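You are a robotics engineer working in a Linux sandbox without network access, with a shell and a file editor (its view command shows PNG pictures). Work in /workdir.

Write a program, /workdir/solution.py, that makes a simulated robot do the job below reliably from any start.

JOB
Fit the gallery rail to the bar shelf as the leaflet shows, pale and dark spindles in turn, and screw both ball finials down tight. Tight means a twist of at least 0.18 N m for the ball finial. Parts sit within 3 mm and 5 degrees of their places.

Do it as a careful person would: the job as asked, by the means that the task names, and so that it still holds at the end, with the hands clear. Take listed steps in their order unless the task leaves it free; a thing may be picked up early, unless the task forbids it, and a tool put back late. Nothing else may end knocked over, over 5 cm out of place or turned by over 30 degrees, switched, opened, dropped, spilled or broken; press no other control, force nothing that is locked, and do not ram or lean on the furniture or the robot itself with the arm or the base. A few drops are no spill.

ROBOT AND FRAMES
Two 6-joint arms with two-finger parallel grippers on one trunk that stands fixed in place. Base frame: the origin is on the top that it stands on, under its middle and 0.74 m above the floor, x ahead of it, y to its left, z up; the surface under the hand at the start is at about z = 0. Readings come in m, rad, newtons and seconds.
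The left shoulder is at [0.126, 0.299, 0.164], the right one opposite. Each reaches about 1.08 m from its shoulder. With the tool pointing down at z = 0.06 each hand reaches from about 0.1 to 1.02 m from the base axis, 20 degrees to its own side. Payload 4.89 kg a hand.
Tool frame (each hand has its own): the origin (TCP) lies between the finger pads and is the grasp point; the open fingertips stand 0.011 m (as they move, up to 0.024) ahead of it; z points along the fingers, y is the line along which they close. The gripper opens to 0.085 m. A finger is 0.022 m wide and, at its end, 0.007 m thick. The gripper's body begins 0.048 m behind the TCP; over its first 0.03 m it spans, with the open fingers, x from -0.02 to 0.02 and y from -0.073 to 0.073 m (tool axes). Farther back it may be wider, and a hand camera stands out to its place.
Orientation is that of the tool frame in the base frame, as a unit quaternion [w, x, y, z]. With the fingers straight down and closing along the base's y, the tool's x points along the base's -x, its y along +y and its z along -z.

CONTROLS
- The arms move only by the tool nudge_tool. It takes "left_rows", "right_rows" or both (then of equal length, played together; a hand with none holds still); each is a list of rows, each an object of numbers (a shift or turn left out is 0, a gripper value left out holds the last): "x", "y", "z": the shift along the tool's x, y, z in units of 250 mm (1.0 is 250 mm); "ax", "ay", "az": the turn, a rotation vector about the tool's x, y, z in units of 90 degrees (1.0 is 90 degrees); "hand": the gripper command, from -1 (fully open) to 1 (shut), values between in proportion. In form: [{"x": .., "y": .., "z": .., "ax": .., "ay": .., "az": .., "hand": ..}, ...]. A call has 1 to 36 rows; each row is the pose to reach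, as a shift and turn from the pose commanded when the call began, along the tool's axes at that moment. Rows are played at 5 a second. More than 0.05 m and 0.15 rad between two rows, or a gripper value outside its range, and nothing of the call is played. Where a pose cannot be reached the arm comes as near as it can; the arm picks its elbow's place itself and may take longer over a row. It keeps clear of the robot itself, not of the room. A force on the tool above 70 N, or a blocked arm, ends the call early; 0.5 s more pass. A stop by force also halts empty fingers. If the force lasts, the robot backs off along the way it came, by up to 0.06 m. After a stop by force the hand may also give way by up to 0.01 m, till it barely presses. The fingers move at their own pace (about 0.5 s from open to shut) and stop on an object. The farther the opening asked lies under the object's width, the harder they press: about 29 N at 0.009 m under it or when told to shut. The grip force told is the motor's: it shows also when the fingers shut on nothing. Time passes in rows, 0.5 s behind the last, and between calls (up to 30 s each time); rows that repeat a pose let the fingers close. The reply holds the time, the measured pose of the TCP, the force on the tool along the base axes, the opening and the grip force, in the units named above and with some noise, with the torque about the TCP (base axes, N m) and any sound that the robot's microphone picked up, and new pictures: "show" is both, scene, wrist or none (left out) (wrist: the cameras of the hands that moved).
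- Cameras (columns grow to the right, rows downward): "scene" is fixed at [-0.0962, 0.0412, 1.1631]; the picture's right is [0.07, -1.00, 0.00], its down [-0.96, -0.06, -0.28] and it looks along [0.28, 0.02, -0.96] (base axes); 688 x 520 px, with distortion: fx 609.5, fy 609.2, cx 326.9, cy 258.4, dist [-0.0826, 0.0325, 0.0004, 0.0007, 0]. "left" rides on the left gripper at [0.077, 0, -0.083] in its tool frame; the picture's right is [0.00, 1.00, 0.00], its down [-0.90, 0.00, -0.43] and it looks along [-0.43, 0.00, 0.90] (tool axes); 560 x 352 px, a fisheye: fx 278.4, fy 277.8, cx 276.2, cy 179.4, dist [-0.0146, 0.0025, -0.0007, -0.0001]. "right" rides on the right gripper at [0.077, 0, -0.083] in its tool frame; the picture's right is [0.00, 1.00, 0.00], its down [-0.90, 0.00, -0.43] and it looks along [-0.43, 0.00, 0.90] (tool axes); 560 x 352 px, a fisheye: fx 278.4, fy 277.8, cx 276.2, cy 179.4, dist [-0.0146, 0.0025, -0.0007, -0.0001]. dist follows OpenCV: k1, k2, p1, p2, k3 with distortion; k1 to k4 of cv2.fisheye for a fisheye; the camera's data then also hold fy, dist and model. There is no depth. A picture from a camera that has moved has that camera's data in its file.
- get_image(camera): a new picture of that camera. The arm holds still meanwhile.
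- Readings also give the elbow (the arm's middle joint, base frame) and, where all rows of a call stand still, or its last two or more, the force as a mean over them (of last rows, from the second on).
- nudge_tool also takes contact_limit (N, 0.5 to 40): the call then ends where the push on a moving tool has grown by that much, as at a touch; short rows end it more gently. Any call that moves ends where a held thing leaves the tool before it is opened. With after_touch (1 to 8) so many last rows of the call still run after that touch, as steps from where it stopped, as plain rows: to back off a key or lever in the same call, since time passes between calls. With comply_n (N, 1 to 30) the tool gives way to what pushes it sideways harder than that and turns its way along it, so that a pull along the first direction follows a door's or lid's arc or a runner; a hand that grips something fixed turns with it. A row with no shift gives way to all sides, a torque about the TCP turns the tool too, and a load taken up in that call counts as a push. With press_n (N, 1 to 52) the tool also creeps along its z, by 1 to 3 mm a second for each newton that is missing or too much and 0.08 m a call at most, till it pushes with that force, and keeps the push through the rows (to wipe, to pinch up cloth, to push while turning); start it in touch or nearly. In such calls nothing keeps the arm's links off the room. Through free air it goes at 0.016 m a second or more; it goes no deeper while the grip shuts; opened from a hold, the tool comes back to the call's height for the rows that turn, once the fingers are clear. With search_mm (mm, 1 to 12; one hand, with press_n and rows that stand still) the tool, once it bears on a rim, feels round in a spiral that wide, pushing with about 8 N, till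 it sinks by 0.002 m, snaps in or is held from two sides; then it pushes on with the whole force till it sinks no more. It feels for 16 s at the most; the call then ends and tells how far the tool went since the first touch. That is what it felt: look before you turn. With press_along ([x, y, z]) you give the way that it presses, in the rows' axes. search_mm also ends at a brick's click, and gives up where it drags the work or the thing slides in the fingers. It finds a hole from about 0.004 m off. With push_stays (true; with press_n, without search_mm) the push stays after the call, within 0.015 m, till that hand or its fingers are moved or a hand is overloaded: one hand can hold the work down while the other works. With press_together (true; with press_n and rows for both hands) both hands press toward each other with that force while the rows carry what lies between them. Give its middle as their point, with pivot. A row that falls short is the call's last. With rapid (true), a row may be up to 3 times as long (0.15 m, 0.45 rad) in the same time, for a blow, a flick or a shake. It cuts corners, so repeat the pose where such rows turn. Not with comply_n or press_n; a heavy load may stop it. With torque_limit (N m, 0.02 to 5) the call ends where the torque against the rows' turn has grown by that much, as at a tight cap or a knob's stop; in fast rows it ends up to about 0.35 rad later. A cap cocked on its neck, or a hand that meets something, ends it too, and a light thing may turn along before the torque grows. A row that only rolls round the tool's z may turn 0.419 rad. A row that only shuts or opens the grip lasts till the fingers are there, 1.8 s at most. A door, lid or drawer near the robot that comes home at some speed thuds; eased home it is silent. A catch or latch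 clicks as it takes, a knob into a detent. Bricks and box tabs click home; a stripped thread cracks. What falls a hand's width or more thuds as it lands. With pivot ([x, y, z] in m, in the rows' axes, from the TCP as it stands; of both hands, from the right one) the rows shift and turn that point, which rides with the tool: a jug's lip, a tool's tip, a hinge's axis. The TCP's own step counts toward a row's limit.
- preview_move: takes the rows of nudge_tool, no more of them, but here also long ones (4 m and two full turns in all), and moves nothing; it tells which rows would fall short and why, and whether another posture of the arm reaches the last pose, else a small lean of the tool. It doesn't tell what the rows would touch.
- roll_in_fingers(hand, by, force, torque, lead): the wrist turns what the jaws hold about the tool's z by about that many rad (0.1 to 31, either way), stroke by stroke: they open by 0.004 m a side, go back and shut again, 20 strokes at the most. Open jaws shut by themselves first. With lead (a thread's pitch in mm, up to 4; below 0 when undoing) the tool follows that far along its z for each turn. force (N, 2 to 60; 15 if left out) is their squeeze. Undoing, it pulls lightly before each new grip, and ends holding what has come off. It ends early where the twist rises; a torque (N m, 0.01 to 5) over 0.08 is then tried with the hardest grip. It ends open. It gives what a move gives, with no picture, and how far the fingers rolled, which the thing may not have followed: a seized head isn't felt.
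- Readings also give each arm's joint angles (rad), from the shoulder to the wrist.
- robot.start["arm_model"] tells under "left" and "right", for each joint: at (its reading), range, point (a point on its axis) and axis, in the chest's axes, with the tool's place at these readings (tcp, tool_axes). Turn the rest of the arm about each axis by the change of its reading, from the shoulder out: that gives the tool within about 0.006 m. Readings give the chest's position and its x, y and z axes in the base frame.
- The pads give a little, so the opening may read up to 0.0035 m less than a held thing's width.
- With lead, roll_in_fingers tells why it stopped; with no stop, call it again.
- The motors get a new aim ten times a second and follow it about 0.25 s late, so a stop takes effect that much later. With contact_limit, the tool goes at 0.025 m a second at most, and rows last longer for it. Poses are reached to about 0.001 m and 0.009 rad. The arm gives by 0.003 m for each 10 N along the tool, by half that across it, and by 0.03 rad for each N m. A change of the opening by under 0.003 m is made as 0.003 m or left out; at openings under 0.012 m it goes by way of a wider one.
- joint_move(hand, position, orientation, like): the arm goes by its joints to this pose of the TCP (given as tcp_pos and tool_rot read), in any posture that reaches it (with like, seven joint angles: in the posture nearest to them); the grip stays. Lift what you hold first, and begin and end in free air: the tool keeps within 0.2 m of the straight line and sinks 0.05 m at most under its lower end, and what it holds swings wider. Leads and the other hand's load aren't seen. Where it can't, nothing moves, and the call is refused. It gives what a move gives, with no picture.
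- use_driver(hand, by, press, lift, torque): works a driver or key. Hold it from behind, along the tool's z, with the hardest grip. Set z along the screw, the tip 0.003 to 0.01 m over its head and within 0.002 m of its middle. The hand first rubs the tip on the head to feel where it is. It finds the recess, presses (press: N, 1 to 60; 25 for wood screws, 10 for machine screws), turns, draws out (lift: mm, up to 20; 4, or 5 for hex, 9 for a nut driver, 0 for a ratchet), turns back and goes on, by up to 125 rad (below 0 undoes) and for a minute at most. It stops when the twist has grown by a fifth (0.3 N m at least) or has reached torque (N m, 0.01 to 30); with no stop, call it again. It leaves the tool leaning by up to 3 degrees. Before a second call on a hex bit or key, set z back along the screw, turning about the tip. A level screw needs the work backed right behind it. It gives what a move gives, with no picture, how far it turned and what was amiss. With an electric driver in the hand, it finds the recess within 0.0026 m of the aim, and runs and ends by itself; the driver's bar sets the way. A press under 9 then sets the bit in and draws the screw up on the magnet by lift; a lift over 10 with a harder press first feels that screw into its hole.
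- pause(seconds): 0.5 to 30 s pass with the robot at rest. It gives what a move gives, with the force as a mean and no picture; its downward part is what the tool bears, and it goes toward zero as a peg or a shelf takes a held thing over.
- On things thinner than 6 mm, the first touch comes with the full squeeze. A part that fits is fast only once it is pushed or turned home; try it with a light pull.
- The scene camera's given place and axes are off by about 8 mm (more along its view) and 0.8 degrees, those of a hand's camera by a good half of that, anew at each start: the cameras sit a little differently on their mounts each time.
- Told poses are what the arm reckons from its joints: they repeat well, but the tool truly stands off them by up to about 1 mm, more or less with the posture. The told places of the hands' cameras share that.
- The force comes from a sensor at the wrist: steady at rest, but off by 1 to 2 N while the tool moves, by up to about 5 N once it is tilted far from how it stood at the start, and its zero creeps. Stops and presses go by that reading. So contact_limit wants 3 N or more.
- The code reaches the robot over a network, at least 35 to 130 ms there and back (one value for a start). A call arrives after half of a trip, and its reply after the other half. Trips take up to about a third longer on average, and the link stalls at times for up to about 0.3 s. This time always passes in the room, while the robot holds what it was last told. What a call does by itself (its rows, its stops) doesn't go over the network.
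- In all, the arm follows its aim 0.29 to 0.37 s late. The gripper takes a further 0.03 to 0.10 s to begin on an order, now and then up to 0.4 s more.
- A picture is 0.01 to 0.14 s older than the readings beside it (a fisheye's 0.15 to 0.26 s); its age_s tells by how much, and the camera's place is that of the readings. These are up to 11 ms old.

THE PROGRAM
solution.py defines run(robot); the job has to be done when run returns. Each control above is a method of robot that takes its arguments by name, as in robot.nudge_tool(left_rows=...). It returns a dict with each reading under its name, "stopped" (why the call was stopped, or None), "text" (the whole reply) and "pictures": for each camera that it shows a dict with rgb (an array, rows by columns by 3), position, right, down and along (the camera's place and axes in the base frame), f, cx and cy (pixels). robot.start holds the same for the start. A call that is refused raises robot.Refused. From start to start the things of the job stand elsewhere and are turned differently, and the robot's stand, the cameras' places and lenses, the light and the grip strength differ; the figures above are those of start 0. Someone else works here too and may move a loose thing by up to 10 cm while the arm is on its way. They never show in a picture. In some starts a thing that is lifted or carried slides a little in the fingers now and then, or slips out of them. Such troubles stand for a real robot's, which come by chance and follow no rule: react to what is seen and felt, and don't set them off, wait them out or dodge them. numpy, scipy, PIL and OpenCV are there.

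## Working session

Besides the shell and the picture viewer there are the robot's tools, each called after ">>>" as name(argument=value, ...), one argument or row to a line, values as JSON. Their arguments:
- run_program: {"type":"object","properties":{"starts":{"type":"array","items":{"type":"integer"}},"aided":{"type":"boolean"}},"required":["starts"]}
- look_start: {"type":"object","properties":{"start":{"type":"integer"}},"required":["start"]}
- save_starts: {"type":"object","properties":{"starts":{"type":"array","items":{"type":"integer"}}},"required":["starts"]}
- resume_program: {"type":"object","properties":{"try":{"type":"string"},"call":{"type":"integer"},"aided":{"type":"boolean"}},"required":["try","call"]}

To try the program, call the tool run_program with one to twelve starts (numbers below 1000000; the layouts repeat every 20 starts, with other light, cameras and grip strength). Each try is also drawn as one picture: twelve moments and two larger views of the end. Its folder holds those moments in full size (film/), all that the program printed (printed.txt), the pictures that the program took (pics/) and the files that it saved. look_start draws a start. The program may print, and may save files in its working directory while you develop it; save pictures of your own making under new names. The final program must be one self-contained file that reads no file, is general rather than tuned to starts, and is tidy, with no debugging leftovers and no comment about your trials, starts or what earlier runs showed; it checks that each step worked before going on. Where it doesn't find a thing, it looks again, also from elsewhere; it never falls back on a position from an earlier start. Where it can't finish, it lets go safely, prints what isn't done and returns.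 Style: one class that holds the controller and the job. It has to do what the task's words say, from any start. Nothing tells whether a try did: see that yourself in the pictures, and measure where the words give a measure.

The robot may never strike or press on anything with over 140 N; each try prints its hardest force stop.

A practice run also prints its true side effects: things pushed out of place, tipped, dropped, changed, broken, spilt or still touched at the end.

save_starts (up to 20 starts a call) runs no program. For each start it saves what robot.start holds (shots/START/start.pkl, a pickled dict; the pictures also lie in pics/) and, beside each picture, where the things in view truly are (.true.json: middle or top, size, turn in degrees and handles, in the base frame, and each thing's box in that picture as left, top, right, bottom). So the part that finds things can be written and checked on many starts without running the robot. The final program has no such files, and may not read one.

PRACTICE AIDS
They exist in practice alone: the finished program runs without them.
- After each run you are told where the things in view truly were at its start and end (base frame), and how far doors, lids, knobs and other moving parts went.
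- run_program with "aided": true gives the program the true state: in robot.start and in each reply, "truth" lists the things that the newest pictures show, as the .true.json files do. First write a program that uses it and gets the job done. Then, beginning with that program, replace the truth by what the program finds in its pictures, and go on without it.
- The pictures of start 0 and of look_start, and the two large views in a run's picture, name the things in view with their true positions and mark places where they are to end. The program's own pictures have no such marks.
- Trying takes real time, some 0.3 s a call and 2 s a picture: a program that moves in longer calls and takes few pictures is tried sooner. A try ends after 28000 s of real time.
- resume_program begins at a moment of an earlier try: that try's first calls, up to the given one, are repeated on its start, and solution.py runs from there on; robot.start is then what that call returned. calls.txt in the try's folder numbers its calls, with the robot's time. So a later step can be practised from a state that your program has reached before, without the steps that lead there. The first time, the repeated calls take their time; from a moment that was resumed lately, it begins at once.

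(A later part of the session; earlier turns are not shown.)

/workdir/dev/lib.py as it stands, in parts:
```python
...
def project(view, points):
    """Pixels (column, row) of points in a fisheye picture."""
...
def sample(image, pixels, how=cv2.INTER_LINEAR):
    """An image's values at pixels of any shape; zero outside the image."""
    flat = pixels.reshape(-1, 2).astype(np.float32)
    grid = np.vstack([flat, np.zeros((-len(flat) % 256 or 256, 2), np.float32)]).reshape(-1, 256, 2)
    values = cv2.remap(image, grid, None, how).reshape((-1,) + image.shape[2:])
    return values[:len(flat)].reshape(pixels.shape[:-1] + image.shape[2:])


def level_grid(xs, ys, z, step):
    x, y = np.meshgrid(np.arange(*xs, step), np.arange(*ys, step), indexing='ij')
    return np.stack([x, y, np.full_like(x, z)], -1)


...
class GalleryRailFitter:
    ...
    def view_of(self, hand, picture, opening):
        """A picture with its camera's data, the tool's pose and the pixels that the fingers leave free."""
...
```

>>> run_program(
  starts=[20,41,62,83,105,126,147,168,189],
  aided=true,
)

```text
start 20: the program ran to its end; ended at 92 s after 40 calls; force stops 0; side effects: none; picture: runs/009_start20/film.png
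truly, at the start (base frame, m): bar shelf middle [0.251, 0.053, 0.06], turned -94.0 degrees; pale spindle middle [0.19, 0.49, 0.053], turned -90.0 degrees; dark spindle middle [0.25, 0.49, 0.053], turned -90.0 degrees; pale spindle middle [0.19, 0.44, 0.053], turned -90.0 degrees; dark spindle middle [0.25, 0.44, 0.053], turned -90.0 degrees; pale spindle middle [0.19, 0.39, 0.053], turned -90.0 degrees; dark spindle middle [0.25, 0.39, 0.053], turned -90.0 degrees; pale spindle middle [0.19, 0.34, 0.053], turned -90.0 degrees; end post middle [0.212, -0.265, 0.039], turned 110.0 degrees; end post middle [0.248, -0.212, 0.039], turned -115.0 degrees; hand rail middle [0.387, 0.366, 0.017], turned -100.0 degrees; ball finial middle [0.18, -0.155, 0.022], turned 64.0 degrees; ball finial middle [0.139, -0.274, 0.017], turned -156.0 degrees; net curtain middle [0.541, 0.679, 0.67], its own corners [[0.422, 0.69, 0.17], [0.641, 0.685, 0.163], [0.663, 0.681, 1.163], [0.44, 0.678, 1.17]], 1% lying open; gallery rail leaflet middle [0.507, -0.291, 0.133], turned -87.0 degrees; rail rest middle [0.348, 0.372, 0.007], turned -82.0 degrees
truly, at the end (base frame, m): bar shelf middle [0.251, 0.053, 0.06], turned -94.0 degrees; pale spindle middle [0.19, 0.49, 0.053], turned -90.0 degrees; dark spindle middle [0.25, 0.49, 0.053], turned -90.0 degrees; pale spindle middle [0.19, 0.44, 0.053], turned -90.0 degrees; dark spindle middle [0.25, 0.44, 0.053], turned -90.0 degrees; pale spindle middle [0.19, 0.39, 0.053], turned -90.0 degrees; dark spindle middle [0.25, 0.39, 0.053], turned -90.0 degrees; pale spindle middle [0.19, 0.34, 0.053], turned -90.0 degrees; end post middle [0.212, -0.265, 0.039], turned 110.0 degrees; end post middle [0.248, -0.212, 0.039], turned -115.0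 degrees; hand rail middle [0.387, 0.366, 0.017], turned -100.0 degrees; ball finial middle [0.18, -0.155, 0.022], turned 64.0 degrees; ball finial middle [0.139, -0.274, 0.017], turned -156.0 degrees; spindle block middle [0.22, 0.415, 0.011], turned -90.0 degrees; rail rest middle [0.348, 0.372, 0.007], turned -82.0 degrees

start 41: the program ran to its end; ended at 90 s after 40 calls; force stops 0; side effects: none; picture: runs/009_start41/film.png
truly, at the start (base frame, m): bar shelf middle [0.221, 0.035, 0.06], turned -91.0 degrees; pale spindle middle [0.24, 0.44, 0.053], turned -90.0 degrees; dark spindle middle [0.3, 0.44, 0.053], turned -90.0 degrees; pale spindle middle [0.24, 0.39, 0.053], turned -90.0 degrees; dark spindle middle [0.3, 0.39, 0.053], turned -90.0 degrees; pale spindle middle [0.24, 0.34, 0.053], turned -90.0 degrees; dark spindle middle [0.3, 0.34, 0.053], turned -90.0 degrees; pale spindle middle [0.24, 0.29, 0.053], turned -90.0 degrees; end post middle [0.326, -0.253, 0.039], turned 171.0 degrees; end post middle [0.223, -0.191, 0.039], turned -77.0 degrees; hand rail middle [0.426, 0.419, 0.015], turned 81.0 degrees; ball finial middle [0.276, -0.198, 0.022], turned -133.0 degrees; ball finial middle [0.266, -0.366, 0.013], turned -108.0 degrees; rail rest middle [0.394, 0.368, 0.007], turned -88.0 degrees; gallery rail leaflet middle [0.566, -0.35, 0.133], turned -89.0 degrees; spindle block middle [0.27, 0.365, 0.011], turned -90.0 degrees
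truly, at the end (base frame, m): bar shelf middle [0.221, 0.035, 0.06], turned -91.0 degrees; pale spindle middle [0.24, 0.44, 0.053], turned -90.0 degrees; dark spindle middle [0.3, 0.44, 0.053], turned -90.0 degrees; pale spindle middle [0.24, 0.39, 0.053], turned -90.0 degrees; dark spindle middle [0.3, 0.39, 0.053], turned -90.0 degrees; pale spindle middle [0.24, 0.34, 0.053], turned -90.0 degrees; dark spindle middle [0.3, 0.34, 0.053], turned -90.0 degrees; pale spindle middle [0.24, 0.29, 0.053], turned -90.0 degrees; end post middle [0.326, -0.253, 0.039], turned 171.0 degrees; end post middle [0.223, -0.191, 0.039], turned -77.0 degrees; hand rail middle [0.426, 0.419, 0.015], turned 81.0 degrees; ball finial middle [0.276, -0.198, 0.022], turned -133.0 degrees; ball finial middle [0.266, -0.366, 0.013], turned -108.0 degrees; spindle block middle [0.27, 0.365, 0.011], turned -90.0 degrees; rail rest middle [0.394, 0.368, 0.007], turned -88.0 degrees

start 62: the program ran to its end; ended at 89 s after 40 calls; force stops 0; side effects: none; picture: runs/009_start62/film.png
truly, at the start (base frame, m): bar shelf middle [0.182, 0.046, 0.06], turned -93.0 degrees; pale spindle middle [0.209, 0.453, 0.053], turned -93.0 degrees; dark spindle middle [0.269, 0.449, 0.053], turned -93.0 degrees; pale spindle middle [0.206, 0.403, 0.053], turned -93.0 degrees; dark spindle middle [0.266, 0.399, 0.053], turned -93.0 degrees; pale spindle middle [0.203, 0.353, 0.053], turned -93.0 degrees; dark spindle middle [0.263, 0.349, 0.053], turned -93.0 degrees; pale spindle middle [0.2, 0.303, 0.053], turned -93.0 degrees; end post middle [0.317, -0.32, 0.011], turned -98.0 degrees; end post middle [0.147, -0.319, 0.03], turned -116.0 degrees; hand rail middle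 [0.354, 0.383, 0.021], turned -90.0 degrees; ball finial middle [0.147, -0.173, 0.013], turned 118.0 degrees; ball finial middle [0.243, -0.174, 0.017], turned 107.0 degrees; rail rest middle [0.354, 0.383, 0.007], turned -90.0 degrees; gallery rail leaflet middle [0.508, -0.335, 0.133], turned -94.0 degrees; spindle block middle [0.235, 0.376, 0.011], turned -93.0 degrees
truly, at the end (base frame, m): bar shelf middle [0.182, 0.046, 0.06], turned -93.0 degrees; pale spindle middle [0.209, 0.453, 0.053], turned -93.0 degrees; dark spindle middle [0.269, 0.449, 0.053], turned -93.0 degrees; pale spindle middle [0.206, 0.403, 0.053], turned -93.0 degrees; dark spindle middle [0.266, 0.399, 0.053], turned -93.0 degrees; pale spindle middle [0.203, 0.353, 0.053], turned -93.0 degrees; dark spindle middle [0.263, 0.349, 0.053], turned -93.0 degrees; pale spindle middle [0.2, 0.303, 0.053], turned -93.0 degrees; end post middle [0.317, -0.32, 0.011], turned -98.0 degrees; end post middle [0.147, -0.319, 0.03], turned -116.0 degrees; hand rail middle [0.354, 0.383, 0.021], turned -90.0 degrees; ball finial middle [0.147, -0.173, 0.013], turned 118.0 degrees; ball finial middle [0.243, -0.174, 0.017], turned 107.0 degrees; spindle block middle [0.235, 0.376, 0.011], turned -93.0 degrees; rail rest middle [0.354, 0.383, 0.007], turned -90.0 degrees

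start 83: the program ran to its end; ended at 87 s after 40 calls; force stops 0; side effects: none; picture: runs/009_start83/film.png
truly, at the start (base frame, m): bar shelf middle [0.211, 0.082, 0.06], turned -94.0 degrees; pale spindle middle [0.19, 0.49, 0.053], turned -90.0 degrees; dark spindle middle [0.25, 0.49, 0.053], turned -90.0 degrees; pale spindle middle [0.19, 0.44, 0.053], turned -90.0 degrees; dark spindle middle [0.25, 0.44, 0.053], turned -90.0 degrees; pale spindle middle [0.19, 0.39, 0.053], turned -90.0 degrees; dark spindle middle [0.25, 0.39, 0.053], turned -90.0 degrees; pale spindle middle [0.19, 0.34, 0.053], turned -90.0 degrees; end post middle [0.23, -0.258, 0.039], turned 47.0 degrees; end post middle [0.228, -0.126, 0.036], turned 63.0 degrees; hand rail middle [0.371, 0.391, 0.021], turned -96.0 degrees; ball finial middle [0.17, -0.266, 0.022], turned -159.0 degrees; ball finial middle [0.279, -0.319, 0.013], turned -88.0 degrees; rail rest middle [0.371, 0.391, 0.007], turned -96.0 degrees; spindle block middle [0.22, 0.415, 0.011], turned -90.0 degrees; gallery rail leaflet middle [0.509, -0.282, 0.133], turned -91.0 degrees
truly, at the end (base frame, m): bar shelf middle [0.211, 0.082, 0.06], turned -94.0 degrees; pale spindle middle [0.19, 0.49, 0.053], turned -90.0 degrees; dark spindle middle [0.25, 0.49, 0.053], turned -90.0 degrees; pale spindle middle [0.19, 0.44, 0.053], turned -90.0 degrees; dark spindle middle [0.25, 0.44, 0.053], turned -90.0 degrees; pale spindle middle [0.19, 0.39, 0.053], turned -90.0 degrees; dark spindle middle [0.25, 0.39, 0.053], turned -90.0 degrees; pale spindle middle [0.19, 0.34, 0.053], turned -90.0 degrees; end post middle [0.23, -0.258, 0.039], turned 47.0 degrees; end post middle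 [0.228, -0.126, 0.036], turned 63.0 degrees; hand rail middle [0.371, 0.391, 0.021], turned -96.0 degrees; ball finial middle [0.17, -0.266, 0.022], turned -159.0 degrees; ball finial middle [0.279, -0.319, 0.013], turned -88.0 degrees; spindle block middle [0.22, 0.415, 0.011], turned -90.0 degrees; rail rest middle [0.371, 0.391, 0.007], turned -96.0 degrees

start 105: the program ran to its end; ended at 90 s after 40 calls; force stops 0; side effects: none; picture: runs/009_start105/film.png
truly, at the start (base frame, m): bar shelf middle [0.188, 0.096, 0.06], turned -92.0 degrees; pale spindle middle [0.208, 0.503, 0.053], turned -95.0 degrees; dark spindle middle [0.268, 0.498, 0.053], turned -95.0 degrees; pale spindle middle [0.204, 0.453, 0.053], turned -95.0 degrees; dark spindle middle [0.263, 0.448, 0.053], turned -95.0 degrees; pale spindle middle [0.199, 0.403, 0.053], turned -95.0 degrees; dark spindle middle [0.259, 0.398, 0.053], turned -95.0 degrees; pale spindle middle [0.195, 0.353, 0.053], turned -95.0 degrees; end post middle [0.307, -0.118, 0.011], turned -24.0 degrees; end post middle [0.245, -0.322, 0.013], turned -169.0 degrees; hand rail middle [0.371, 0.475, 0.021], turned 79.0 degrees; ball finial middle [0.166, -0.168, 0.022], turned -67.0 degrees; ball finial middle [0.152, -0.288, 0.015], turned -114.0 degrees; gallery rail leaflet middle [0.508, -0.274, 0.133], turned -93.0 degrees; rail rest middle [0.348, 0.388, 0.007], turned -91.0 degrees; spindle block middle [0.231, 0.425, 0.011], turned -95.0 degrees
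truly, at the end (base frame, m): bar shelf middle [0.188, 0.096, 0.06], turned -92.0 degrees; dark spindle middle [0.268, 0.498, 0.053], turned -95.0 degrees; pale spindle middle [0.204, 0.453, 0.053], turned -95.0 degrees; dark spindle middle [0.263, 0.448, 0.053], turned -95.0 degrees; pale spindle middle [0.199, 0.403, 0.053], turned -95.0 degrees; dark spindle middle [0.259, 0.398, 0.053], turned -95.0 degrees; pale spindle middle [0.195, 0.353, 0.053], turned -95.0 degrees; end post middle [0.307, -0.118, 0.011], turned -24.0 degrees; end post middle [0.245, -0.322, 0.013], turned -169.0 degrees; hand rail middle [0.371, 0.475, 0.021], turned 79.0 degrees; ball finial middle [0.166, -0.168, 0.022], turned -67.0 degrees; ball finial middle [0.152, -0.288, 0.015], turned -114.0 degrees; spindle block middle [0.231, 0.425, 0.011], turned -95.0 degrees; rail rest middle [0.348, 0.388, 0.007], turned -91.0 degrees

start 126: the program ran to its end; ended at 89 s after 40 calls; force stops 0; side effects: none; picture: runs/009_start126/film.png
truly, at the start (base frame, m): bar shelf middle [0.206, -0.01, 0.06], turned -84.0 degrees; pale spindle middle [0.2, 0.393, 0.053], turned -87.0 degrees; dark spindle middle [0.26, 0.396, 0.053], turned -87.0 degrees; pale spindle middle [0.203, 0.343, 0.053], turned -87.0 degrees; dark spindle middle [0.262, 0.346, 0.053], turned -87.0 degrees; pale spindle middle [0.205, 0.293, 0.053], turned -87.0 degrees; dark spindle middle [0.265, 0.296, 0.053], turned -87.0 degrees; pale spindle middle [0.208, 0.243, 0.053], turned -87.0 degrees; end post middle [0.25, -0.298, 0.039], turned -78.0 degrees; end post middle [0.227, -0.425, 0.012], turned 175.0 degrees; hand rail middle [0.371, 0.364, 0.021], turned 90.0 degrees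; ball finial middle [0.217, -0.242, 0.022], turned 125.0 degrees; gallery rail leaflet middle [0.511, -0.275, 0.133], turned -87.0 degrees; rail rest middle [0.363, 0.298, 0.007], turned -86.0 degrees
truly, at the end (base frame, m): bar shelf middle [0.206, -0.01, 0.06], turned -84.0 degrees; pale spindle middle [0.2, 0.393, 0.053], turned -87.0 degrees; dark spindle middle [0.26, 0.396, 0.053], turned -87.0 degrees; pale spindle middle [0.203, 0.343, 0.053], turned -87.0 degrees; dark spindle middle [0.262, 0.346, 0.053], turned -87.0 degrees; pale spindle middle [0.205, 0.293, 0.053], turned -87.0 degrees; dark spindle middle [0.265, 0.296, 0.053], turned -87.0 degrees; pale spindle middle [0.208, 0.243, 0.053], turned -87.0 degrees; end post middle [0.25, -0.298, 0.039], turned -78.0 degrees; end post middle [0.227, -0.425, 0.012], turned 175.0 degrees; hand rail middle [0.371, 0.364, 0.021], turned 90.0 degrees; ball finial middle [0.164, -0.26, 0.022], turned 28.0 degrees; ball finial middle [0.217, -0.242, 0.022], turned 125.0 degrees; spindle block middle [0.234, 0.32, 0.011], turned -87.0 degrees; rail rest middle [0.363, 0.298, 0.007], turned -86.0 degrees

start 147: the program ran to its end; ended at 89 s after 40 calls; force stops 0; side effects: none; picture: runs/009_start147/film.png
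truly, at the start (base frame, m): bar shelf middle [0.165, 0.094, 0.06], turned 95.0 degrees; pale spindle middle [0.209, 0.503, 0.053], turned -93.0 degrees; dark spindle middle [0.269, 0.5, 0.053], turned -93.0 degrees; pale spindle middle [0.206, 0.453, 0.053], turned -93.0 degrees; dark spindle middle [0.266, 0.45, 0.053], turned -93.0 degrees; pale spindle middle [0.204, 0.403, 0.053], turned -93.0 degrees; dark spindle middle [0.264, 0.4, 0.053], turned -93.0 degrees; pale spindle middle [0.201, 0.353, 0.053], turned -93.0 degrees; end post middle [0.318, -0.155, 0.011], turned -92.0 degrees; end post middle [0.256, -0.219, 0.039], turned 54.0 degrees; hand rail middle [0.394, 0.392, 0.012], turned -88.0 degrees; ball finial middle [0.175, -0.191, 0.022], turned -47.0 degrees; ball finial middle [0.145, -0.284, 0.013], turned 85.0 degrees; rail rest middle [0.344, 0.322, 0.007], turned -92.0 degrees; spindle block middle [0.235, 0.426, 0.011], turned -93.0 degrees; net curtain middle [0.541, 0.679, 0.67], its own corners [[0.422, 0.69, 0.17], [0.641, 0.685, 0.163], [0.663, 0.681, 1.163], [0.44, 0.678, 1.17]], 1% lying open
truly, at the end (base frame, m): bar shelf middle [0.165, 0.094, 0.06], turned 95.0 degrees; pale spindle middle [0.209, 0.503, 0.053], turned -93.0 degrees; dark spindle middle [0.269, 0.5, 0.053], turned -93.0 degrees; pale spindle middle [0.206, 0.453, 0.053], turned -93.0 degrees; dark spindle middle [0.266, 0.45, 0.053], turned -93.0 degrees; pale spindle middle [0.204, 0.403, 0.053], turned -93.0 degrees; dark spindle middle [0.264, 0.4, 0.053], turned -93.0 degrees; pale spindle middle [0.201, 0.353, 0.053], turned -93.0 degrees; end post middle [0.318, -0.155, 0.011], turned -92.0 degrees; end post middle [0.256, -0.219, 0.039], turned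 54.0 degrees; hand rail middle [0.394, 0.392, 0.012], turned -88.0 degrees; ball finial middle [0.175, -0.191, 0.022], turned -47.0 degrees; ball finial middle [0.145, -0.284, 0.013], turned 85.0 degrees; rail rest middle [0.344, 0.322, 0.007], turned -92.0 degrees; spindle block middle [0.235, 0.426, 0.011], turned -93.0 degrees

start 168: the program ran to its end; ended at 89 s after 40 calls; force stops 0; side effects: none; picture: runs/009_start168/film.png
truly, at the start (base frame, m): bar shelf middle [0.215, 0.044, 0.06], turned -103.0 degrees; pale spindle middle [0.24, 0.44, 0.053], turned -90.0 degrees; dark spindle middle [0.3, 0.44, 0.053], turned -90.0 degrees; pale spindle middle [0.24, 0.39, 0.053], turned -90.0 degrees; dark spindle middle [0.3, 0.39, 0.053], turned -90.0 degrees; pale spindle middle [0.24, 0.34, 0.053], turned -90.0 degrees; dark spindle middle [0.3, 0.34, 0.053], turned -90.0 degrees; pale spindle middle [0.24, 0.29, 0.053], turned -90.0 degrees; end post middle [0.232, -0.381, 0.011], turned 1.0 degrees; end post middle [0.32, -0.311, 0.039], turned 83.0 degrees; hand rail middle [0.389, 0.405, 0.021], turned -89.0 degrees; ball finial middle [0.24, -0.225, 0.026], turned -90.0 degrees; ball finial middle [0.367, -0.18, 0.013], turned 78.0 degrees; gallery rail leaflet middle [0.566, -0.291, 0.133], turned -93.0 degrees; rail rest middle [0.389, 0.405, 0.007], turned -89.0 degrees; spindle block middle [0.27, 0.365, 0.011], turned -90.0 degrees
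truly, at the end (base frame, m): bar shelf middle [0.215, 0.044, 0.06], turned -103.0 degrees; pale spindle middle [0.24, 0.44, 0.053], turned -90.0 degrees; dark spindle middle [0.3, 0.44, 0.053], turned -90.0 degrees; pale spindle middle [0.24, 0.39, 0.053], turned -90.0 degrees; dark spindle middle [0.3, 0.39, 0.053], turned -90.0 degrees; pale spindle middle [0.24, 0.34, 0.053], turned -90.0 degrees; dark spindle middle [0.3, 0.34, 0.053], turned -90.0 degrees; pale spindle middle [0.24, 0.29, 0.053], turned -90.0 degrees; end post middle [0.232, -0.381, 0.011], turned 1.0 degrees; end post middle [0.32, -0.311, 0.039], turned 83.0 degrees; hand rail middle [0.389, 0.405, 0.021], turned -89.0 degrees; ball finial middle [0.24, -0.225, 0.026], turned -90.0 degrees; ball finial middle [0.367, -0.18, 0.013], turned 78.0 degrees; spindle block middle [0.27, 0.365, 0.011], turned -90.0 degrees; rail rest middle [0.389, 0.405, 0.007], turned -89.0 degrees

start 189: the program ran to its end; ended at 87 s after 40 calls; force stops 0; side effects: none; picture: runs/009_start189/film.png
truly, at the start (base frame, m): bar shelf middle [0.205, 0.094, 0.06], turned -88.0 degrees; pale spindle middle [0.19, 0.49, 0.053], turned -90.0 degrees; dark spindle middle [0.25, 0.49, 0.053], turned -90.0 degrees; pale spindle middle [0.19, 0.44, 0.053], turned -90.0 degrees; dark spindle middle [0.25, 0.44, 0.053], turned -90.0 degrees; pale spindle middle [0.19, 0.39, 0.053], turned -90.0 degrees; dark spindle middle [0.25, 0.39, 0.053], turned -90.0 degrees; pale spindle middle [0.19, 0.34, 0.053], turned -90.0 degrees; end post middle [0.27, -0.18, 0.039], turned 9.0 degrees; end post middle [0.259, -0.267, 0.039], turned -94.0 degrees; hand rail middle [0.381, 0.412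, 0.021], turned -86.0 degrees; ball finial middle [0.171, -0.155, 0.022], turned 130.0 degrees; ball finial middle [0.293, -0.143, 0.017], turned -11.0 degrees; spindle block middle [0.22, 0.415, 0.011], turned -90.0 degrees; rail rest middle [0.381, 0.412, 0.007], turned -86.0 degrees; gallery rail leaflet middle [0.503, -0.275, 0.133], turned -92.0 degrees
truly, at the end (base frame, m): bar shelf middle [0.205, 0.094, 0.06], turned -88.0 degrees; pale spindle middle [0.19, 0.49, 0.053], turned -90.0 degrees; dark spindle middle [0.25, 0.49, 0.053], turned -90.0 degrees; pale spindle middle [0.19, 0.44, 0.053], turned -90.0 degrees; dark spindle middle [0.25, 0.44, 0.053], turned -90.0 degrees; pale spindle middle [0.19, 0.39, 0.053], turned -90.0 degrees; dark spindle middle [0.25, 0.39, 0.053], turned -90.0 degrees; pale spindle middle [0.19, 0.34, 0.053], turned -90.0 degrees; end post middle [0.27, -0.18, 0.039], turned 9.0 degrees; end post middle [0.259, -0.267, 0.039], turned -94.0 degrees; hand rail middle [0.381, 0.412, 0.021], turned -86.0 degrees; ball finial middle [0.171, -0.155, 0.022], turned 130.0 degrees; ball finial middle [0.293, -0.143, 0.017], turned -11.0 degrees; spindle block middle [0.22, 0.415, 0.011], turned -90.0 degrees; rail rest middle [0.381, 0.412, 0.007], turned -86.0 degrees
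```

```bash
cd /workdir; cat runs/009_start*/log.txt
```

```text
[40 90] real 68.6777651309967
[40 89] real 68.62587547302246
[40 89] real 70.22280192375183
[40 89] real 67.1813292503357
[40 87] real 67.64191150665283
[40 92] real 70.26477479934692
[40 90] real 69.41053628921509
[40 89] real 67.2448079586029
[40 87] real 67.63318467140198
```

>>> run_program(
  starts=[210,231,252,273,294,315,337,358,379],
  aided=true,
)

```text
start 210: the program ran to its end; ended at 88 s after 40 calls; force stops 0; side effects: none; picture: runs/010_start210/film.png
truly, at the start (base frame, m): bar shelf middle [0.18, 0.083, 0.06], turned -94.0 degrees; pale spindle middle [0.208, 0.492, 0.053], turned -91.0 degrees; dark spindle middle [0.268, 0.491, 0.053], turned -91.0 degrees; pale spindle middle [0.207, 0.442, 0.053], turned -91.0 degrees; dark spindle middle [0.267, 0.441, 0.053], turned -91.0 degrees; pale spindle middle [0.206, 0.392, 0.053], turned -91.0 degrees; dark spindle middle [0.266, 0.391, 0.053], turned -91.0 degrees; pale spindle middle [0.205, 0.342, 0.053], turned -91.0 degrees; end post middle [0.248, -0.196, 0.039], turned 0.0 degrees; end post middle [0.269, -0.277, 0.039], turned 56.0 degrees; hand rail middle [0.36, 0.338, 0.021], turned -100.0 degrees; ball finial middle [0.168, -0.267, 0.022], turned -71.0 degrees; ball finial middle [0.3, -0.198, 0.013], turned -14.0 degrees; gallery rail leaflet middle [0.522, -0.286, 0.133], turned -91.0 degrees; rail rest middle [0.36, 0.338, 0.007], turned -100.0 degrees; spindle block middle [0.237, 0.416, 0.011], turned -91.0 degrees
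truly, at the end (base frame, m): bar shelf middle [0.18, 0.083, 0.06], turned -94.0 degrees; pale spindle middle [0.208, 0.492, 0.053], turned -91.0 degrees; dark spindle middle [0.268, 0.491, 0.053], turned -91.0 degrees; pale spindle middle [0.207, 0.442, 0.053], turned -91.0 degrees; dark spindle middle [0.267, 0.441, 0.053], turned -91.0 degrees; pale spindle middle [0.206, 0.392, 0.053], turned -91.0 degrees; dark spindle middle [0.266, 0.391, 0.053], turned -91.0 degrees; pale spindle middle [0.205, 0.342, 0.053], turned -91.0 degrees; end post middle [0.248, -0.196, 0.039], turned 0.0 degrees; end post middle [0.269, -0.277, 0.039], turned 56.0 degrees; hand rail middle [0.36, 0.338, 0.021], turned -100.0 degrees; ball finial middle [0.168, -0.267, 0.022], turned -71.0 degrees; ball finial middle [0.3, -0.198, 0.013], turned -14.0 degrees; spindle block middle [0.237, 0.416, 0.011], turned -91.0 degrees; rail rest middle [0.36, 0.338, 0.007], turned -100.0 degrees

start 231: the program ran to its end; ended at 90 s after 40 calls; force stops 0; side effects: none; picture: runs/010_start231/film.png
truly, at the start (base frame, m): bar shelf middle [0.199, 0.089, 0.06], turned -94.0 degrees; pale spindle middle [0.192, 0.497, 0.053], turned -87.0 degrees; dark spindle middle [0.252, 0.5, 0.053], turned -87.0 degrees; pale spindle middle [0.195, 0.447, 0.053], turned -87.0 degrees; dark spindle middle [0.255, 0.45, 0.053], turned -87.0 degrees; pale spindle middle [0.198, 0.397, 0.053], turned -87.0 degrees; dark spindle middle [0.258, 0.4, 0.053], turned -87.0 degrees; pale spindle middle [0.201, 0.347, 0.053], turned -87.0 degrees; end post middle [0.252, -0.213, 0.039], turned 73.0 degrees; end post middle [0.206, -0.279, 0.039], turned -112.0 degrees;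 hand rail middle [0.351, 0.382, 0.021], turned -93.0 degrees; ball finial middle [0.15, -0.148, 0.015], turned 118.0 degrees; ball finial middle [0.14, -0.233, 0.017], turned 161.0 degrees; gallery rail leaflet middle [0.503, -0.287, 0.133], turned -89.0 degrees; spindle block middle [0.227, 0.424, 0.011], turned -87.0 degrees; rail rest middle [0.351, 0.382, 0.007], turned -93.0 degrees
truly, at the end (base frame, m): bar shelf middle [0.199, 0.089, 0.06], turned -94.0 degrees; pale spindle middle [0.192, 0.497, 0.053], turned -87.0 degrees; dark spindle middle [0.252, 0.5, 0.053], turned -87.0 degrees; pale spindle middle [0.195, 0.447, 0.053], turned -87.0 degrees; dark spindle middle [0.255, 0.45, 0.053], turned -87.0 degrees; pale spindle middle [0.198, 0.397, 0.053], turned -87.0 degrees; dark spindle middle [0.258, 0.4, 0.053], turned -87.0 degrees; pale spindle middle [0.201, 0.347, 0.053], turned -87.0 degrees; end post middle [0.252, -0.213, 0.039], turned 73.0 degrees; end post middle [0.206, -0.279, 0.039], turned -112.0 degrees; hand rail middle [0.351, 0.382, 0.021], turned -93.0 degrees; ball finial middle [0.15, -0.148, 0.015], turned 118.0 degrees; ball finial middle [0.14, -0.233, 0.017], turned 161.0 degrees; spindle block middle [0.227, 0.424, 0.011], turned -87.0 degrees; rail rest middle [0.351, 0.382, 0.007], turned -93.0 degrees

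start 252: the program ran to its end; ended at 91 s after 40 calls; force stops 0; side effects: none; picture: runs/010_start252/film.png
truly, at the start (base frame, m): bar shelf middle [0.208, 0.044, 0.06], turned -89.0 degrees; pale spindle middle [0.249, 0.462, 0.053], turned -90.0 degrees; dark spindle middle [0.309, 0.462, 0.053], turned -90.0 degrees; pale spindle middle [0.249, 0.412, 0.053], turned -90.0 degrees; dark spindle middle [0.309, 0.412, 0.053], turned -90.0 degrees; pale spindle middle [0.249, 0.362, 0.053], turned -90.0 degrees; dark spindle middle [0.309, 0.362, 0.053], turned -90.0 degrees; pale spindle middle [0.249, 0.312, 0.053], turned -90.0 degrees; end post middle [0.214, -0.246, 0.039], turned 21.0 degrees; end post middle [0.342, -0.24, 0.03], turned 159.0 degrees; hand rail middle [0.432, 0.436, 0.021], turned -103.0 degrees; ball finial middle [0.184, -0.192, 0.013], turned 171.0 degrees; ball finial middle [0.214, -0.341, 0.015], turned -131.0 degrees; gallery rail leaflet middle [0.561, -0.247, 0.133], turned -92.0 degrees; street window outer sliding window middle [0.318, 0.761, 0.655], slid to 0.0 (shut 0.0, open 0.55); net curtain middle [0.59, 0.629, 0.67], its own corners [[0.471, 0.639, 0.17], [0.69, 0.637, 0.163], [0.713, 0.631, 1.163], [0.49, 0.628, 1.17]], 1% lying open
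truly, at the end (base frame, m): bar shelf middle [0.208, 0.044, 0.06], turned -89.0 degrees; pale spindle middle [0.249, 0.462, 0.053], turned -90.0 degrees; dark spindle middle [0.309, 0.462, 0.053], turned -90.0 degrees; pale spindle middle [0.249, 0.412, 0.053], turned -90.0 degrees; dark spindle middle [0.309, 0.412, 0.053], turned -90.0 degrees; pale spindle middle [0.249, 0.362, 0.053], turned -90.0 degrees; dark spindle middle [0.309, 0.362, 0.053], turned -90.0 degrees; pale spindle middle [0.249, 0.312, 0.053], turned -90.0 degrees; end post middle [0.214, -0.246, 0.039], turned 21.0 degrees; end post middle [0.342, -0.24, 0.03], turned 159.0 degrees; hand rail middle [0.432, 0.436, 0.021], turned -103.0 degrees; ball finial middle [0.184, -0.192, 0.013], turned 171.0 degrees; ball finial middle [0.214, -0.341, 0.015], turned -131.0 degrees; spindle block middle [0.279, 0.387, 0.011], turned -90.0 degrees; rail rest middle [0.407, 0.363, 0.007], turned -95.0 degrees
truly, parts that move: street window outer sliding window slides from 0 (shut) to 550 (open) mm: 0 at the start, 0 to 0 on the way, 0 at the end

start 273: the program ran to its end; ended at 87 s after 40 calls; force stops 0; side effects: none; picture: runs/010_start273/film.png
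truly, at the start (base frame, m): bar shelf middle [0.227, 0.041, 0.06], turned -92.0 degrees; pale spindle middle [0.24, 0.44, 0.053], turned -90.0 degrees; dark spindle middle [0.3, 0.44, 0.053], turned -90.0 degrees; pale spindle middle [0.24, 0.39, 0.053], turned -90.0 degrees; dark spindle middle [0.3, 0.39, 0.053], turned -90.0 degrees; pale spindle middle [0.24, 0.34, 0.053], turned -90.0 degrees; dark spindle middle [0.3, 0.34, 0.053], turned -90.0 degrees; pale spindle middle [0.24, 0.29, 0.053], turned -90.0 degrees; end post middle [0.307, -0.191, 0.039], turned 45.0 degrees; end post middle [0.313, -0.234, 0.039], turned 96.0 degrees; hand rail middle [0.427, 0.374, 0.021], turned -106.0 degrees; ball finial middle [0.253, -0.233, 0.022], turned 104.0 degrees; ball finial middle [0.279, -0.346, 0.013], turned -100.0 degrees; gallery rail leaflet middle [0.564, -0.256, 0.133], turned -92.0 degrees; rail rest middle [0.427, 0.374, 0.007], turned -106.0 degrees; peg board middle [0.269, -0.255, 0.012], turned -90.0 degrees
truly, at the end (base frame, m): bar shelf middle [0.227, 0.041, 0.06], turned -92.0 degrees; pale spindle middle [0.24, 0.44, 0.053], turned -90.0 degrees; dark spindle middle [0.3, 0.44, 0.053], turned -90.0 degrees; pale spindle middle [0.24, 0.39, 0.053], turned -90.0 degrees; dark spindle middle [0.3, 0.39, 0.053], turned -90.0 degrees; pale spindle middle [0.24, 0.34, 0.053], turned -90.0 degrees; dark spindle middle [0.3, 0.34, 0.053], turned -90.0 degrees; pale spindle middle [0.24, 0.29, 0.053], turned -90.0 degrees; end post middle [0.307, -0.191, 0.039], turned 45.0 degrees; end post middle [0.313, -0.234, 0.039], turned 96.0 degrees; hand rail middle [0.427, 0.374, 0.021], turned -106.0 degrees; ball finial middle [0.253, -0.233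, 0.022], turned 104.0 degrees; ball finial middle [0.279, -0.346, 0.013], turned -100.0 degrees; spindle block middle [0.27, 0.365, 0.011], turned -90.0 degrees; rail rest middle [0.427, 0.374, 0.007], turned -106.0 degrees; wax board middle [0.07, 0.365, -0.25], turned -90.0 degrees

start 294: the program ran to its end; ended at 89 s after 40 calls; force stops 0; side effects: none; picture: runs/010_start294/film.png
truly, at the start (base frame, m): bar shelf middle [0.197, 0.098, 0.06], turned -96.0 degrees; pale spindle middle [0.193, 0.499, 0.053], turned -88.0 degrees; dark spindle middle [0.253, 0.501, 0.053], turned -88.0 degrees; pale spindle middle [0.195, 0.449, 0.053], turned -88.0 degrees; dark spindle middle [0.255, 0.451, 0.053], turned -88.0 degrees; pale spindle middle [0.197, 0.399, 0.053], turned -88.0 degrees; dark spindle middle [0.257, 0.401, 0.053], turned -88.0 degrees; pale spindle middle [0.199, 0.349, 0.053], turned -88.0 degrees; end post middle [0.148, -0.158, 0.03], turned -64.0 degrees; end post middle [0.118, -0.247, 0.011], turned 84.0 degrees; hand rail middle [0.366, 0.362, 0.021], turned -98.0 degrees; ball finial middle [0.19, -0.175, 0.026], turned -90.0 degrees; ball finial middle [0.312, -0.171, 0.013], turned 94.0 degrees; rail rest middle [0.366, 0.362, 0.007], turned -98.0 degrees; spindle block middle [0.226, 0.425, 0.011], turned -88.0 degrees; gallery rail leaflet middle [0.509, -0.296, 0.133], turned -88.0 degrees
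truly, at the end (base frame, m): bar shelf middle [0.197, 0.098, 0.06], turned -96.0 degrees; pale spindle middle [0.193, 0.499, 0.053], turned -88.0 degrees; dark spindle middle [0.253, 0.501, 0.053], turned -88.0 degrees; pale spindle middle [0.195, 0.449, 0.053], turned -88.0 degrees; dark spindle middle [0.255, 0.451, 0.053], turned -88.0 degrees; pale spindle middle [0.197, 0.399, 0.053], turned -88.0 degrees; dark spindle middle [0.257, 0.401, 0.053], turned -88.0 degrees; pale spindle middle [0.199, 0.349, 0.053], turned -88.0 degrees; end post middle [0.148, -0.158, 0.03], turned -64.0 degrees; end post middle [0.118, -0.247, 0.011], turned 84.0 degrees; hand rail middle [0.366, 0.362, 0.021], turned -98.0 degrees; ball finial middle [0.19, -0.175, 0.026], turned -90.0 degrees; ball finial middle [0.312, -0.171, 0.013], turned 94.0 degrees; spindle block middle [0.226, 0.425, 0.011], turned -88.0 degrees; rail rest middle [0.366, 0.362, 0.007], turned -98.0 degrees

start 315: the program ran to its end; ended at 89 s after 40 calls; force stops 0; side effects: none; picture: runs/010_start315/film.png
truly, at the start (base frame, m): bar shelf middle [0.201, 0.037, 0.06], turned -83.0 degrees; dark spindle middle [0.263, 0.45, 0.053], turned -87.0 degrees; pale spindle middle [0.206, 0.397, 0.053], turned -87.0 degrees; dark spindle middle [0.266, 0.4, 0.053], turned -87.0 degrees; pale spindle middle [0.208, 0.347, 0.053], turned -87.0 degrees; dark spindle middle [0.268, 0.35, 0.053], turned -87.0 degrees; pale spindle middle [0.211, 0.297, 0.053], turned -87.0 degrees; end post middle [0.254, -0.386, 0.013], turned -25.0 degrees; end post middle [0.113, -0.263, 0.011], turned -91.0 degrees; hand rail middle [0.354, 0.377, 0.021], turned -96.0 degrees;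 ball finial middle [0.19, -0.225, 0.026], turned -90.0 degrees; ball finial middle [0.307, -0.233, 0.017], turned 0.0 degrees; gallery rail leaflet middle [0.494, -0.305, 0.133], turned -89.0 degrees; rail rest middle [0.354, 0.377, 0.007], turned -96.0 degrees; net curtain middle [0.541, 0.629, 0.67], its own corners [[0.422, 0.64, 0.17], [0.641, 0.635, 0.163], [0.663, 0.631, 1.163], [0.44, 0.628, 1.17]], 1% lying open
truly, at the end (base frame, m): bar shelf middle [0.201, 0.037, 0.06], turned -83.0 degrees; pale spindle middle [0.203, 0.447, 0.053], turned -87.0 degrees; dark spindle middle [0.263, 0.45, 0.053], turned -87.0 degrees; pale spindle middle [0.206, 0.397, 0.053], turned -87.0 degrees; dark spindle middle [0.266, 0.4, 0.053], turned -87.0 degrees; pale spindle middle [0.208, 0.347, 0.053], turned -87.0 degrees; dark spindle middle [0.268, 0.35, 0.053], turned -87.0 degrees; pale spindle middle [0.211, 0.297, 0.053], turned -87.0 degrees; end post middle [0.254, -0.386, 0.013], turned -25.0 degrees; end post middle [0.113, -0.263, 0.011], turned -91.0 degrees; hand rail middle [0.354, 0.377, 0.021], turned -96.0 degrees; ball finial middle [0.19, -0.225, 0.026], turned -90.0 degrees; ball finial middle [0.307, -0.233, 0.017], turned 0.0 degrees; spindle block middle [0.237, 0.374, 0.011], turned -87.0 degrees; rail rest middle [0.354, 0.377, 0.007], turned -96.0 degrees

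start 337: the program ran to its end; ended at 90 s after 40 calls; force stops 0; side effects: none; picture: runs/010_start337/film.png
truly, at the start (base frame, m): bar shelf middle [0.225, 0.047, 0.06], turned -89.0 degrees; pale spindle middle [0.24, 0.44, 0.053], turned -90.0 degrees; dark spindle middle [0.3, 0.44, 0.053], turned -90.0 degrees; pale spindle middle [0.24, 0.39, 0.053], turned -90.0 degrees; dark spindle middle [0.3, 0.39, 0.053], turned -90.0 degrees; pale spindle middle [0.24, 0.34, 0.053], turned -90.0 degrees; dark spindle middle [0.3, 0.34, 0.053], turned -90.0 degrees; pale spindle middle [0.24, 0.29, 0.053], turned -90.0 degrees; end post middle [0.327, -0.193, 0.039], turned 103.0 degrees; end post middle [0.367, -0.275, 0.011], turned -90.0 degrees; hand rail middle [0.435, 0.338, 0.02], turned -109.0 degrees; ball finial middle [0.24, -0.164, 0.016], turned 90.0 degrees; ball finial middle [0.274, -0.367, 0.013], turned -119.0 degrees; gallery rail leaflet middle [0.548, -0.309, 0.133], turned -88.0 degrees; rail rest middle [0.416, 0.319, 0.007], turned -95.0 degrees; spindle block middle [0.27, 0.365, 0.011], turned -90.0 degrees
truly, at the end (base frame, m): bar shelf middle [0.225, 0.047, 0.06], turned -89.0 degrees; pale spindle middle [0.24, 0.44, 0.053], turned -90.0 degrees; dark spindle middle [0.3, 0.44, 0.053], turned -90.0 degrees; pale spindle middle [0.24, 0.39, 0.053], turned -90.0 degrees; dark spindle middle [0.3, 0.39, 0.053], turned -90.0 degrees; pale spindle middle [0.24, 0.34, 0.053], turned -90.0 degrees; dark spindle middle [0.3, 0.34, 0.053], turned -90.0 degrees; pale spindle middle [0.24, 0.29, 0.053], turned -90.0 degrees; end post middle [0.327, -0.193, 0.039], turned 103.0 degrees; end post middle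 [0.367, -0.275, 0.011], turned -90.0 degrees; hand rail middle [0.435, 0.338, 0.02], turned -109.0 degrees; ball finial middle [0.24, -0.164, 0.016], turned 90.0 degrees; ball finial middle [0.274, -0.367, 0.013], turned -119.0 degrees; spindle block middle [0.27, 0.365, 0.011], turned -90.0 degrees; rail rest middle [0.416, 0.319, 0.007], turned -95.0 degrees

start 358: the program ran to its end; ended at 89 s after 40 calls; force stops 0; side effects: none; picture: runs/010_start358/film.png
truly, at the start (base frame, m): bar shelf middle [0.228, 0.041, 0.06], turned -91.0 degrees; pale spindle middle [0.253, 0.447, 0.053], turned -91.0 degrees; dark spindle middle [0.313, 0.445, 0.053], turned -91.0 degrees; pale spindle middle [0.252, 0.397, 0.053], turned -91.0 degrees; dark spindle middle [0.312, 0.395, 0.053], turned -91.0 degrees; pale spindle middle [0.251, 0.347, 0.053], turned -91.0 degrees; dark spindle middle [0.311, 0.345, 0.053], turned -91.0 degrees; pale spindle middle [0.25, 0.297, 0.053], turned -91.0 degrees; end post middle [0.368, -0.167, 0.011], turned -15.0 degrees; end post middle [0.251, -0.215, 0.039], turned -28.0 degrees; hand rail middle [0.425, 0.408, 0.017], turned 103.0 degrees; ball finial middle [0.237, -0.289, 0.022], turned 131.0 degrees; ball finial middle [0.32, -0.35, 0.013], turned -96.0 degrees; gallery rail leaflet middle [0.557, -0.349, 0.133], turned -89.0 degrees; rail rest middle [0.395, 0.375, 0.007], turned -91.0 degrees; spindle block middle [0.281, 0.371, 0.011], turned -91.0 degrees
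truly, at the end (base frame, m): bar shelf middle [0.228, 0.041, 0.06], turned -91.0 degrees; pale spindle middle [0.253, 0.447, 0.053], turned -91.0 degrees; dark spindle middle [0.313, 0.445, 0.053], turned -91.0 degrees; pale spindle middle [0.252, 0.397, 0.053], turned -91.0 degrees; dark spindle middle [0.312, 0.395, 0.053], turned -91.0 degrees; pale spindle middle [0.251, 0.347, 0.053], turned -91.0 degrees; dark spindle middle [0.311, 0.345, 0.053], turned -91.0 degrees; pale spindle middle [0.25, 0.297, 0.053], turned -91.0 degrees; end post middle [0.368, -0.167, 0.011], turned -15.0 degrees; end post middle [0.251, -0.215, 0.039], turned -28.0 degrees; hand rail middle [0.425, 0.408, 0.017], turned 103.0 degrees; ball finial middle [0.237, -0.289, 0.022], turned 131.0 degrees; ball finial middle [0.32, -0.35, 0.013], turned -96.0 degrees; spindle block middle [0.281, 0.371, 0.011], turned -91.0 degrees; rail rest middle [0.395, 0.375, 0.007], turned -91.0 degrees; wax board middle [0.07, 0.365, -0.25], turned -90.0 degrees

start 379: the program ran to its end; ended at 87 s after 40 calls; force stops 0; side effects: none; picture: runs/010_start379/film.png
truly, at the start (base frame, m): bar shelf middle [0.185, 0.036, 0.06], turned -90.0 degrees; pale spindle middle [0.196, 0.462, 0.053], turned -89.0 degrees; dark spindle middle [0.256, 0.463, 0.053], turned -89.0 degrees; pale spindle middle [0.197, 0.412, 0.053], turned -89.0 degrees; dark spindle middle [0.257, 0.413, 0.053], turned -89.0 degrees; pale spindle middle [0.199, 0.362, 0.053], turned -89.0 degrees; dark spindle middle [0.259, 0.363, 0.053], turned -89.0 degrees; pale spindle middle [0.2, 0.312, 0.053], turned -89.0 degrees; end post middle [0.254, -0.197, 0.039], turned 145.0 degrees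; end post middle [0.319, -0.277, 0.011], turned -90.0 degrees; hand rail middle [0.372, 0.361, 0.021], turned -89.0 degrees; ball finial middle [0.17, -0.205, 0.022], turned 91.0 degrees; ball finial middle [0.19, -0.31, 0.022], turned -46.0 degrees; rail rest middle [0.372, 0.361, 0.007], turned -89.0 degrees; gallery rail leaflet middle [0.495, -0.347, 0.133], turned -91.0 degrees
truly, at the end (base frame, m): bar shelf middle [0.185, 0.036, 0.06], turned -90.0 degrees; pale spindle middle [0.196, 0.462, 0.053], turned -89.0 degrees; dark spindle middle [0.256, 0.463, 0.053], turned -89.0 degrees; pale spindle middle [0.197, 0.412, 0.053], turned -89.0 degrees; dark spindle middle [0.257, 0.413, 0.053], turned -89.0 degrees; pale spindle middle [0.199, 0.362, 0.053], turned -89.0 degrees; dark spindle middle [0.259, 0.363, 0.053], turned -89.0 degrees; pale spindle middle [0.2, 0.312, 0.053], turned -89.0 degrees; end post middle [0.254, -0.197, 0.039], turned 145.0 degrees; end post middle [0.319, -0.277, 0.011], turned -90.0 degrees; hand rail middle [0.372, 0.361, 0.021], turned -89.0 degrees; ball finial middle [0.17, -0.205, 0.022], turned 91.0 degrees; ball finial middle [0.19, -0.31, 0.022], turned -46.0 degrees; spindle block middle [0.228, 0.387, 0.011], turned -89.0 degrees; rail rest middle [0.372, 0.361, 0.007], turned -89.0 degrees
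```

```bash
cd /workdir; cat runs/010_start*/log.txt | grep -v real
cat > dev/data.py <<'E'
import glob,pickle,re,numpy as np,cv2
from lib import *
np.set_printoptions(precision=4, suppress=True, linewidth=220)
RUNS=sorted(glob.glob('/workdir/runs/008_*')+glob.glob('/workdir/runs/009_*')+glob.glob('/workdir/runs/010_*'),key=lambda r:int(r.split('start')[-1])%20)
class R0:
    def __init__(s,st): s.start=st
def load(run):
    if isinstance(run,int): run=RUNS[run]
    D=pickle.load(open(run+'/shots.pkl','rb')); f=GalleryRailFitter(R0(D['start']))
    T={}
    for p in D['shots']:
        for t in p.get('truth') or []: T[(t['name'],tuple(t['centre']))]=t
    return f,D['shots'],list(T.values())
def views(f,S,tag=None,hand=None):
    return [f.view_of(p['hand'],p,p['opening']) for p in S if (tag is None or p['tag'] in tag.split()) and (hand is None or p['hand']==hand)]
def sheet(ims,cols,name='a'):
    ims=[np.clip(i,0,255).astype(np.uint8) for i in ims]; ims=[i[:,:,::-1] if i.ndim==3 else np.dstack([i]*3) for i in ims]
    while len(ims)%cols: ims.append(ims[0]*0)
    cv2.imwrite(f'/workdir/v/{name}.png',np.vstack([np.hstack(ims[i:i+cols]) for i in range(0,len(ims),cols)]))
E
cd dev; cat > t.py <<'E'
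from data import *
ims=[]
for n in range(20):
    f,S,T=load(n); v=views(f,S,'parts')[0]
    im=sample(v.rgb,project(v,level_grid((.05,.41),(-.46,-.08),.012,.001)),cv2.INTER_CUBIC)[::-1,::-1].copy()
    cv2.putText(im,str(n),(5,25),0,.8,(255,255,0),2); ims.append(im)
sheet(ims,5)
E
python3 t.py
```

```text
(no output)
```

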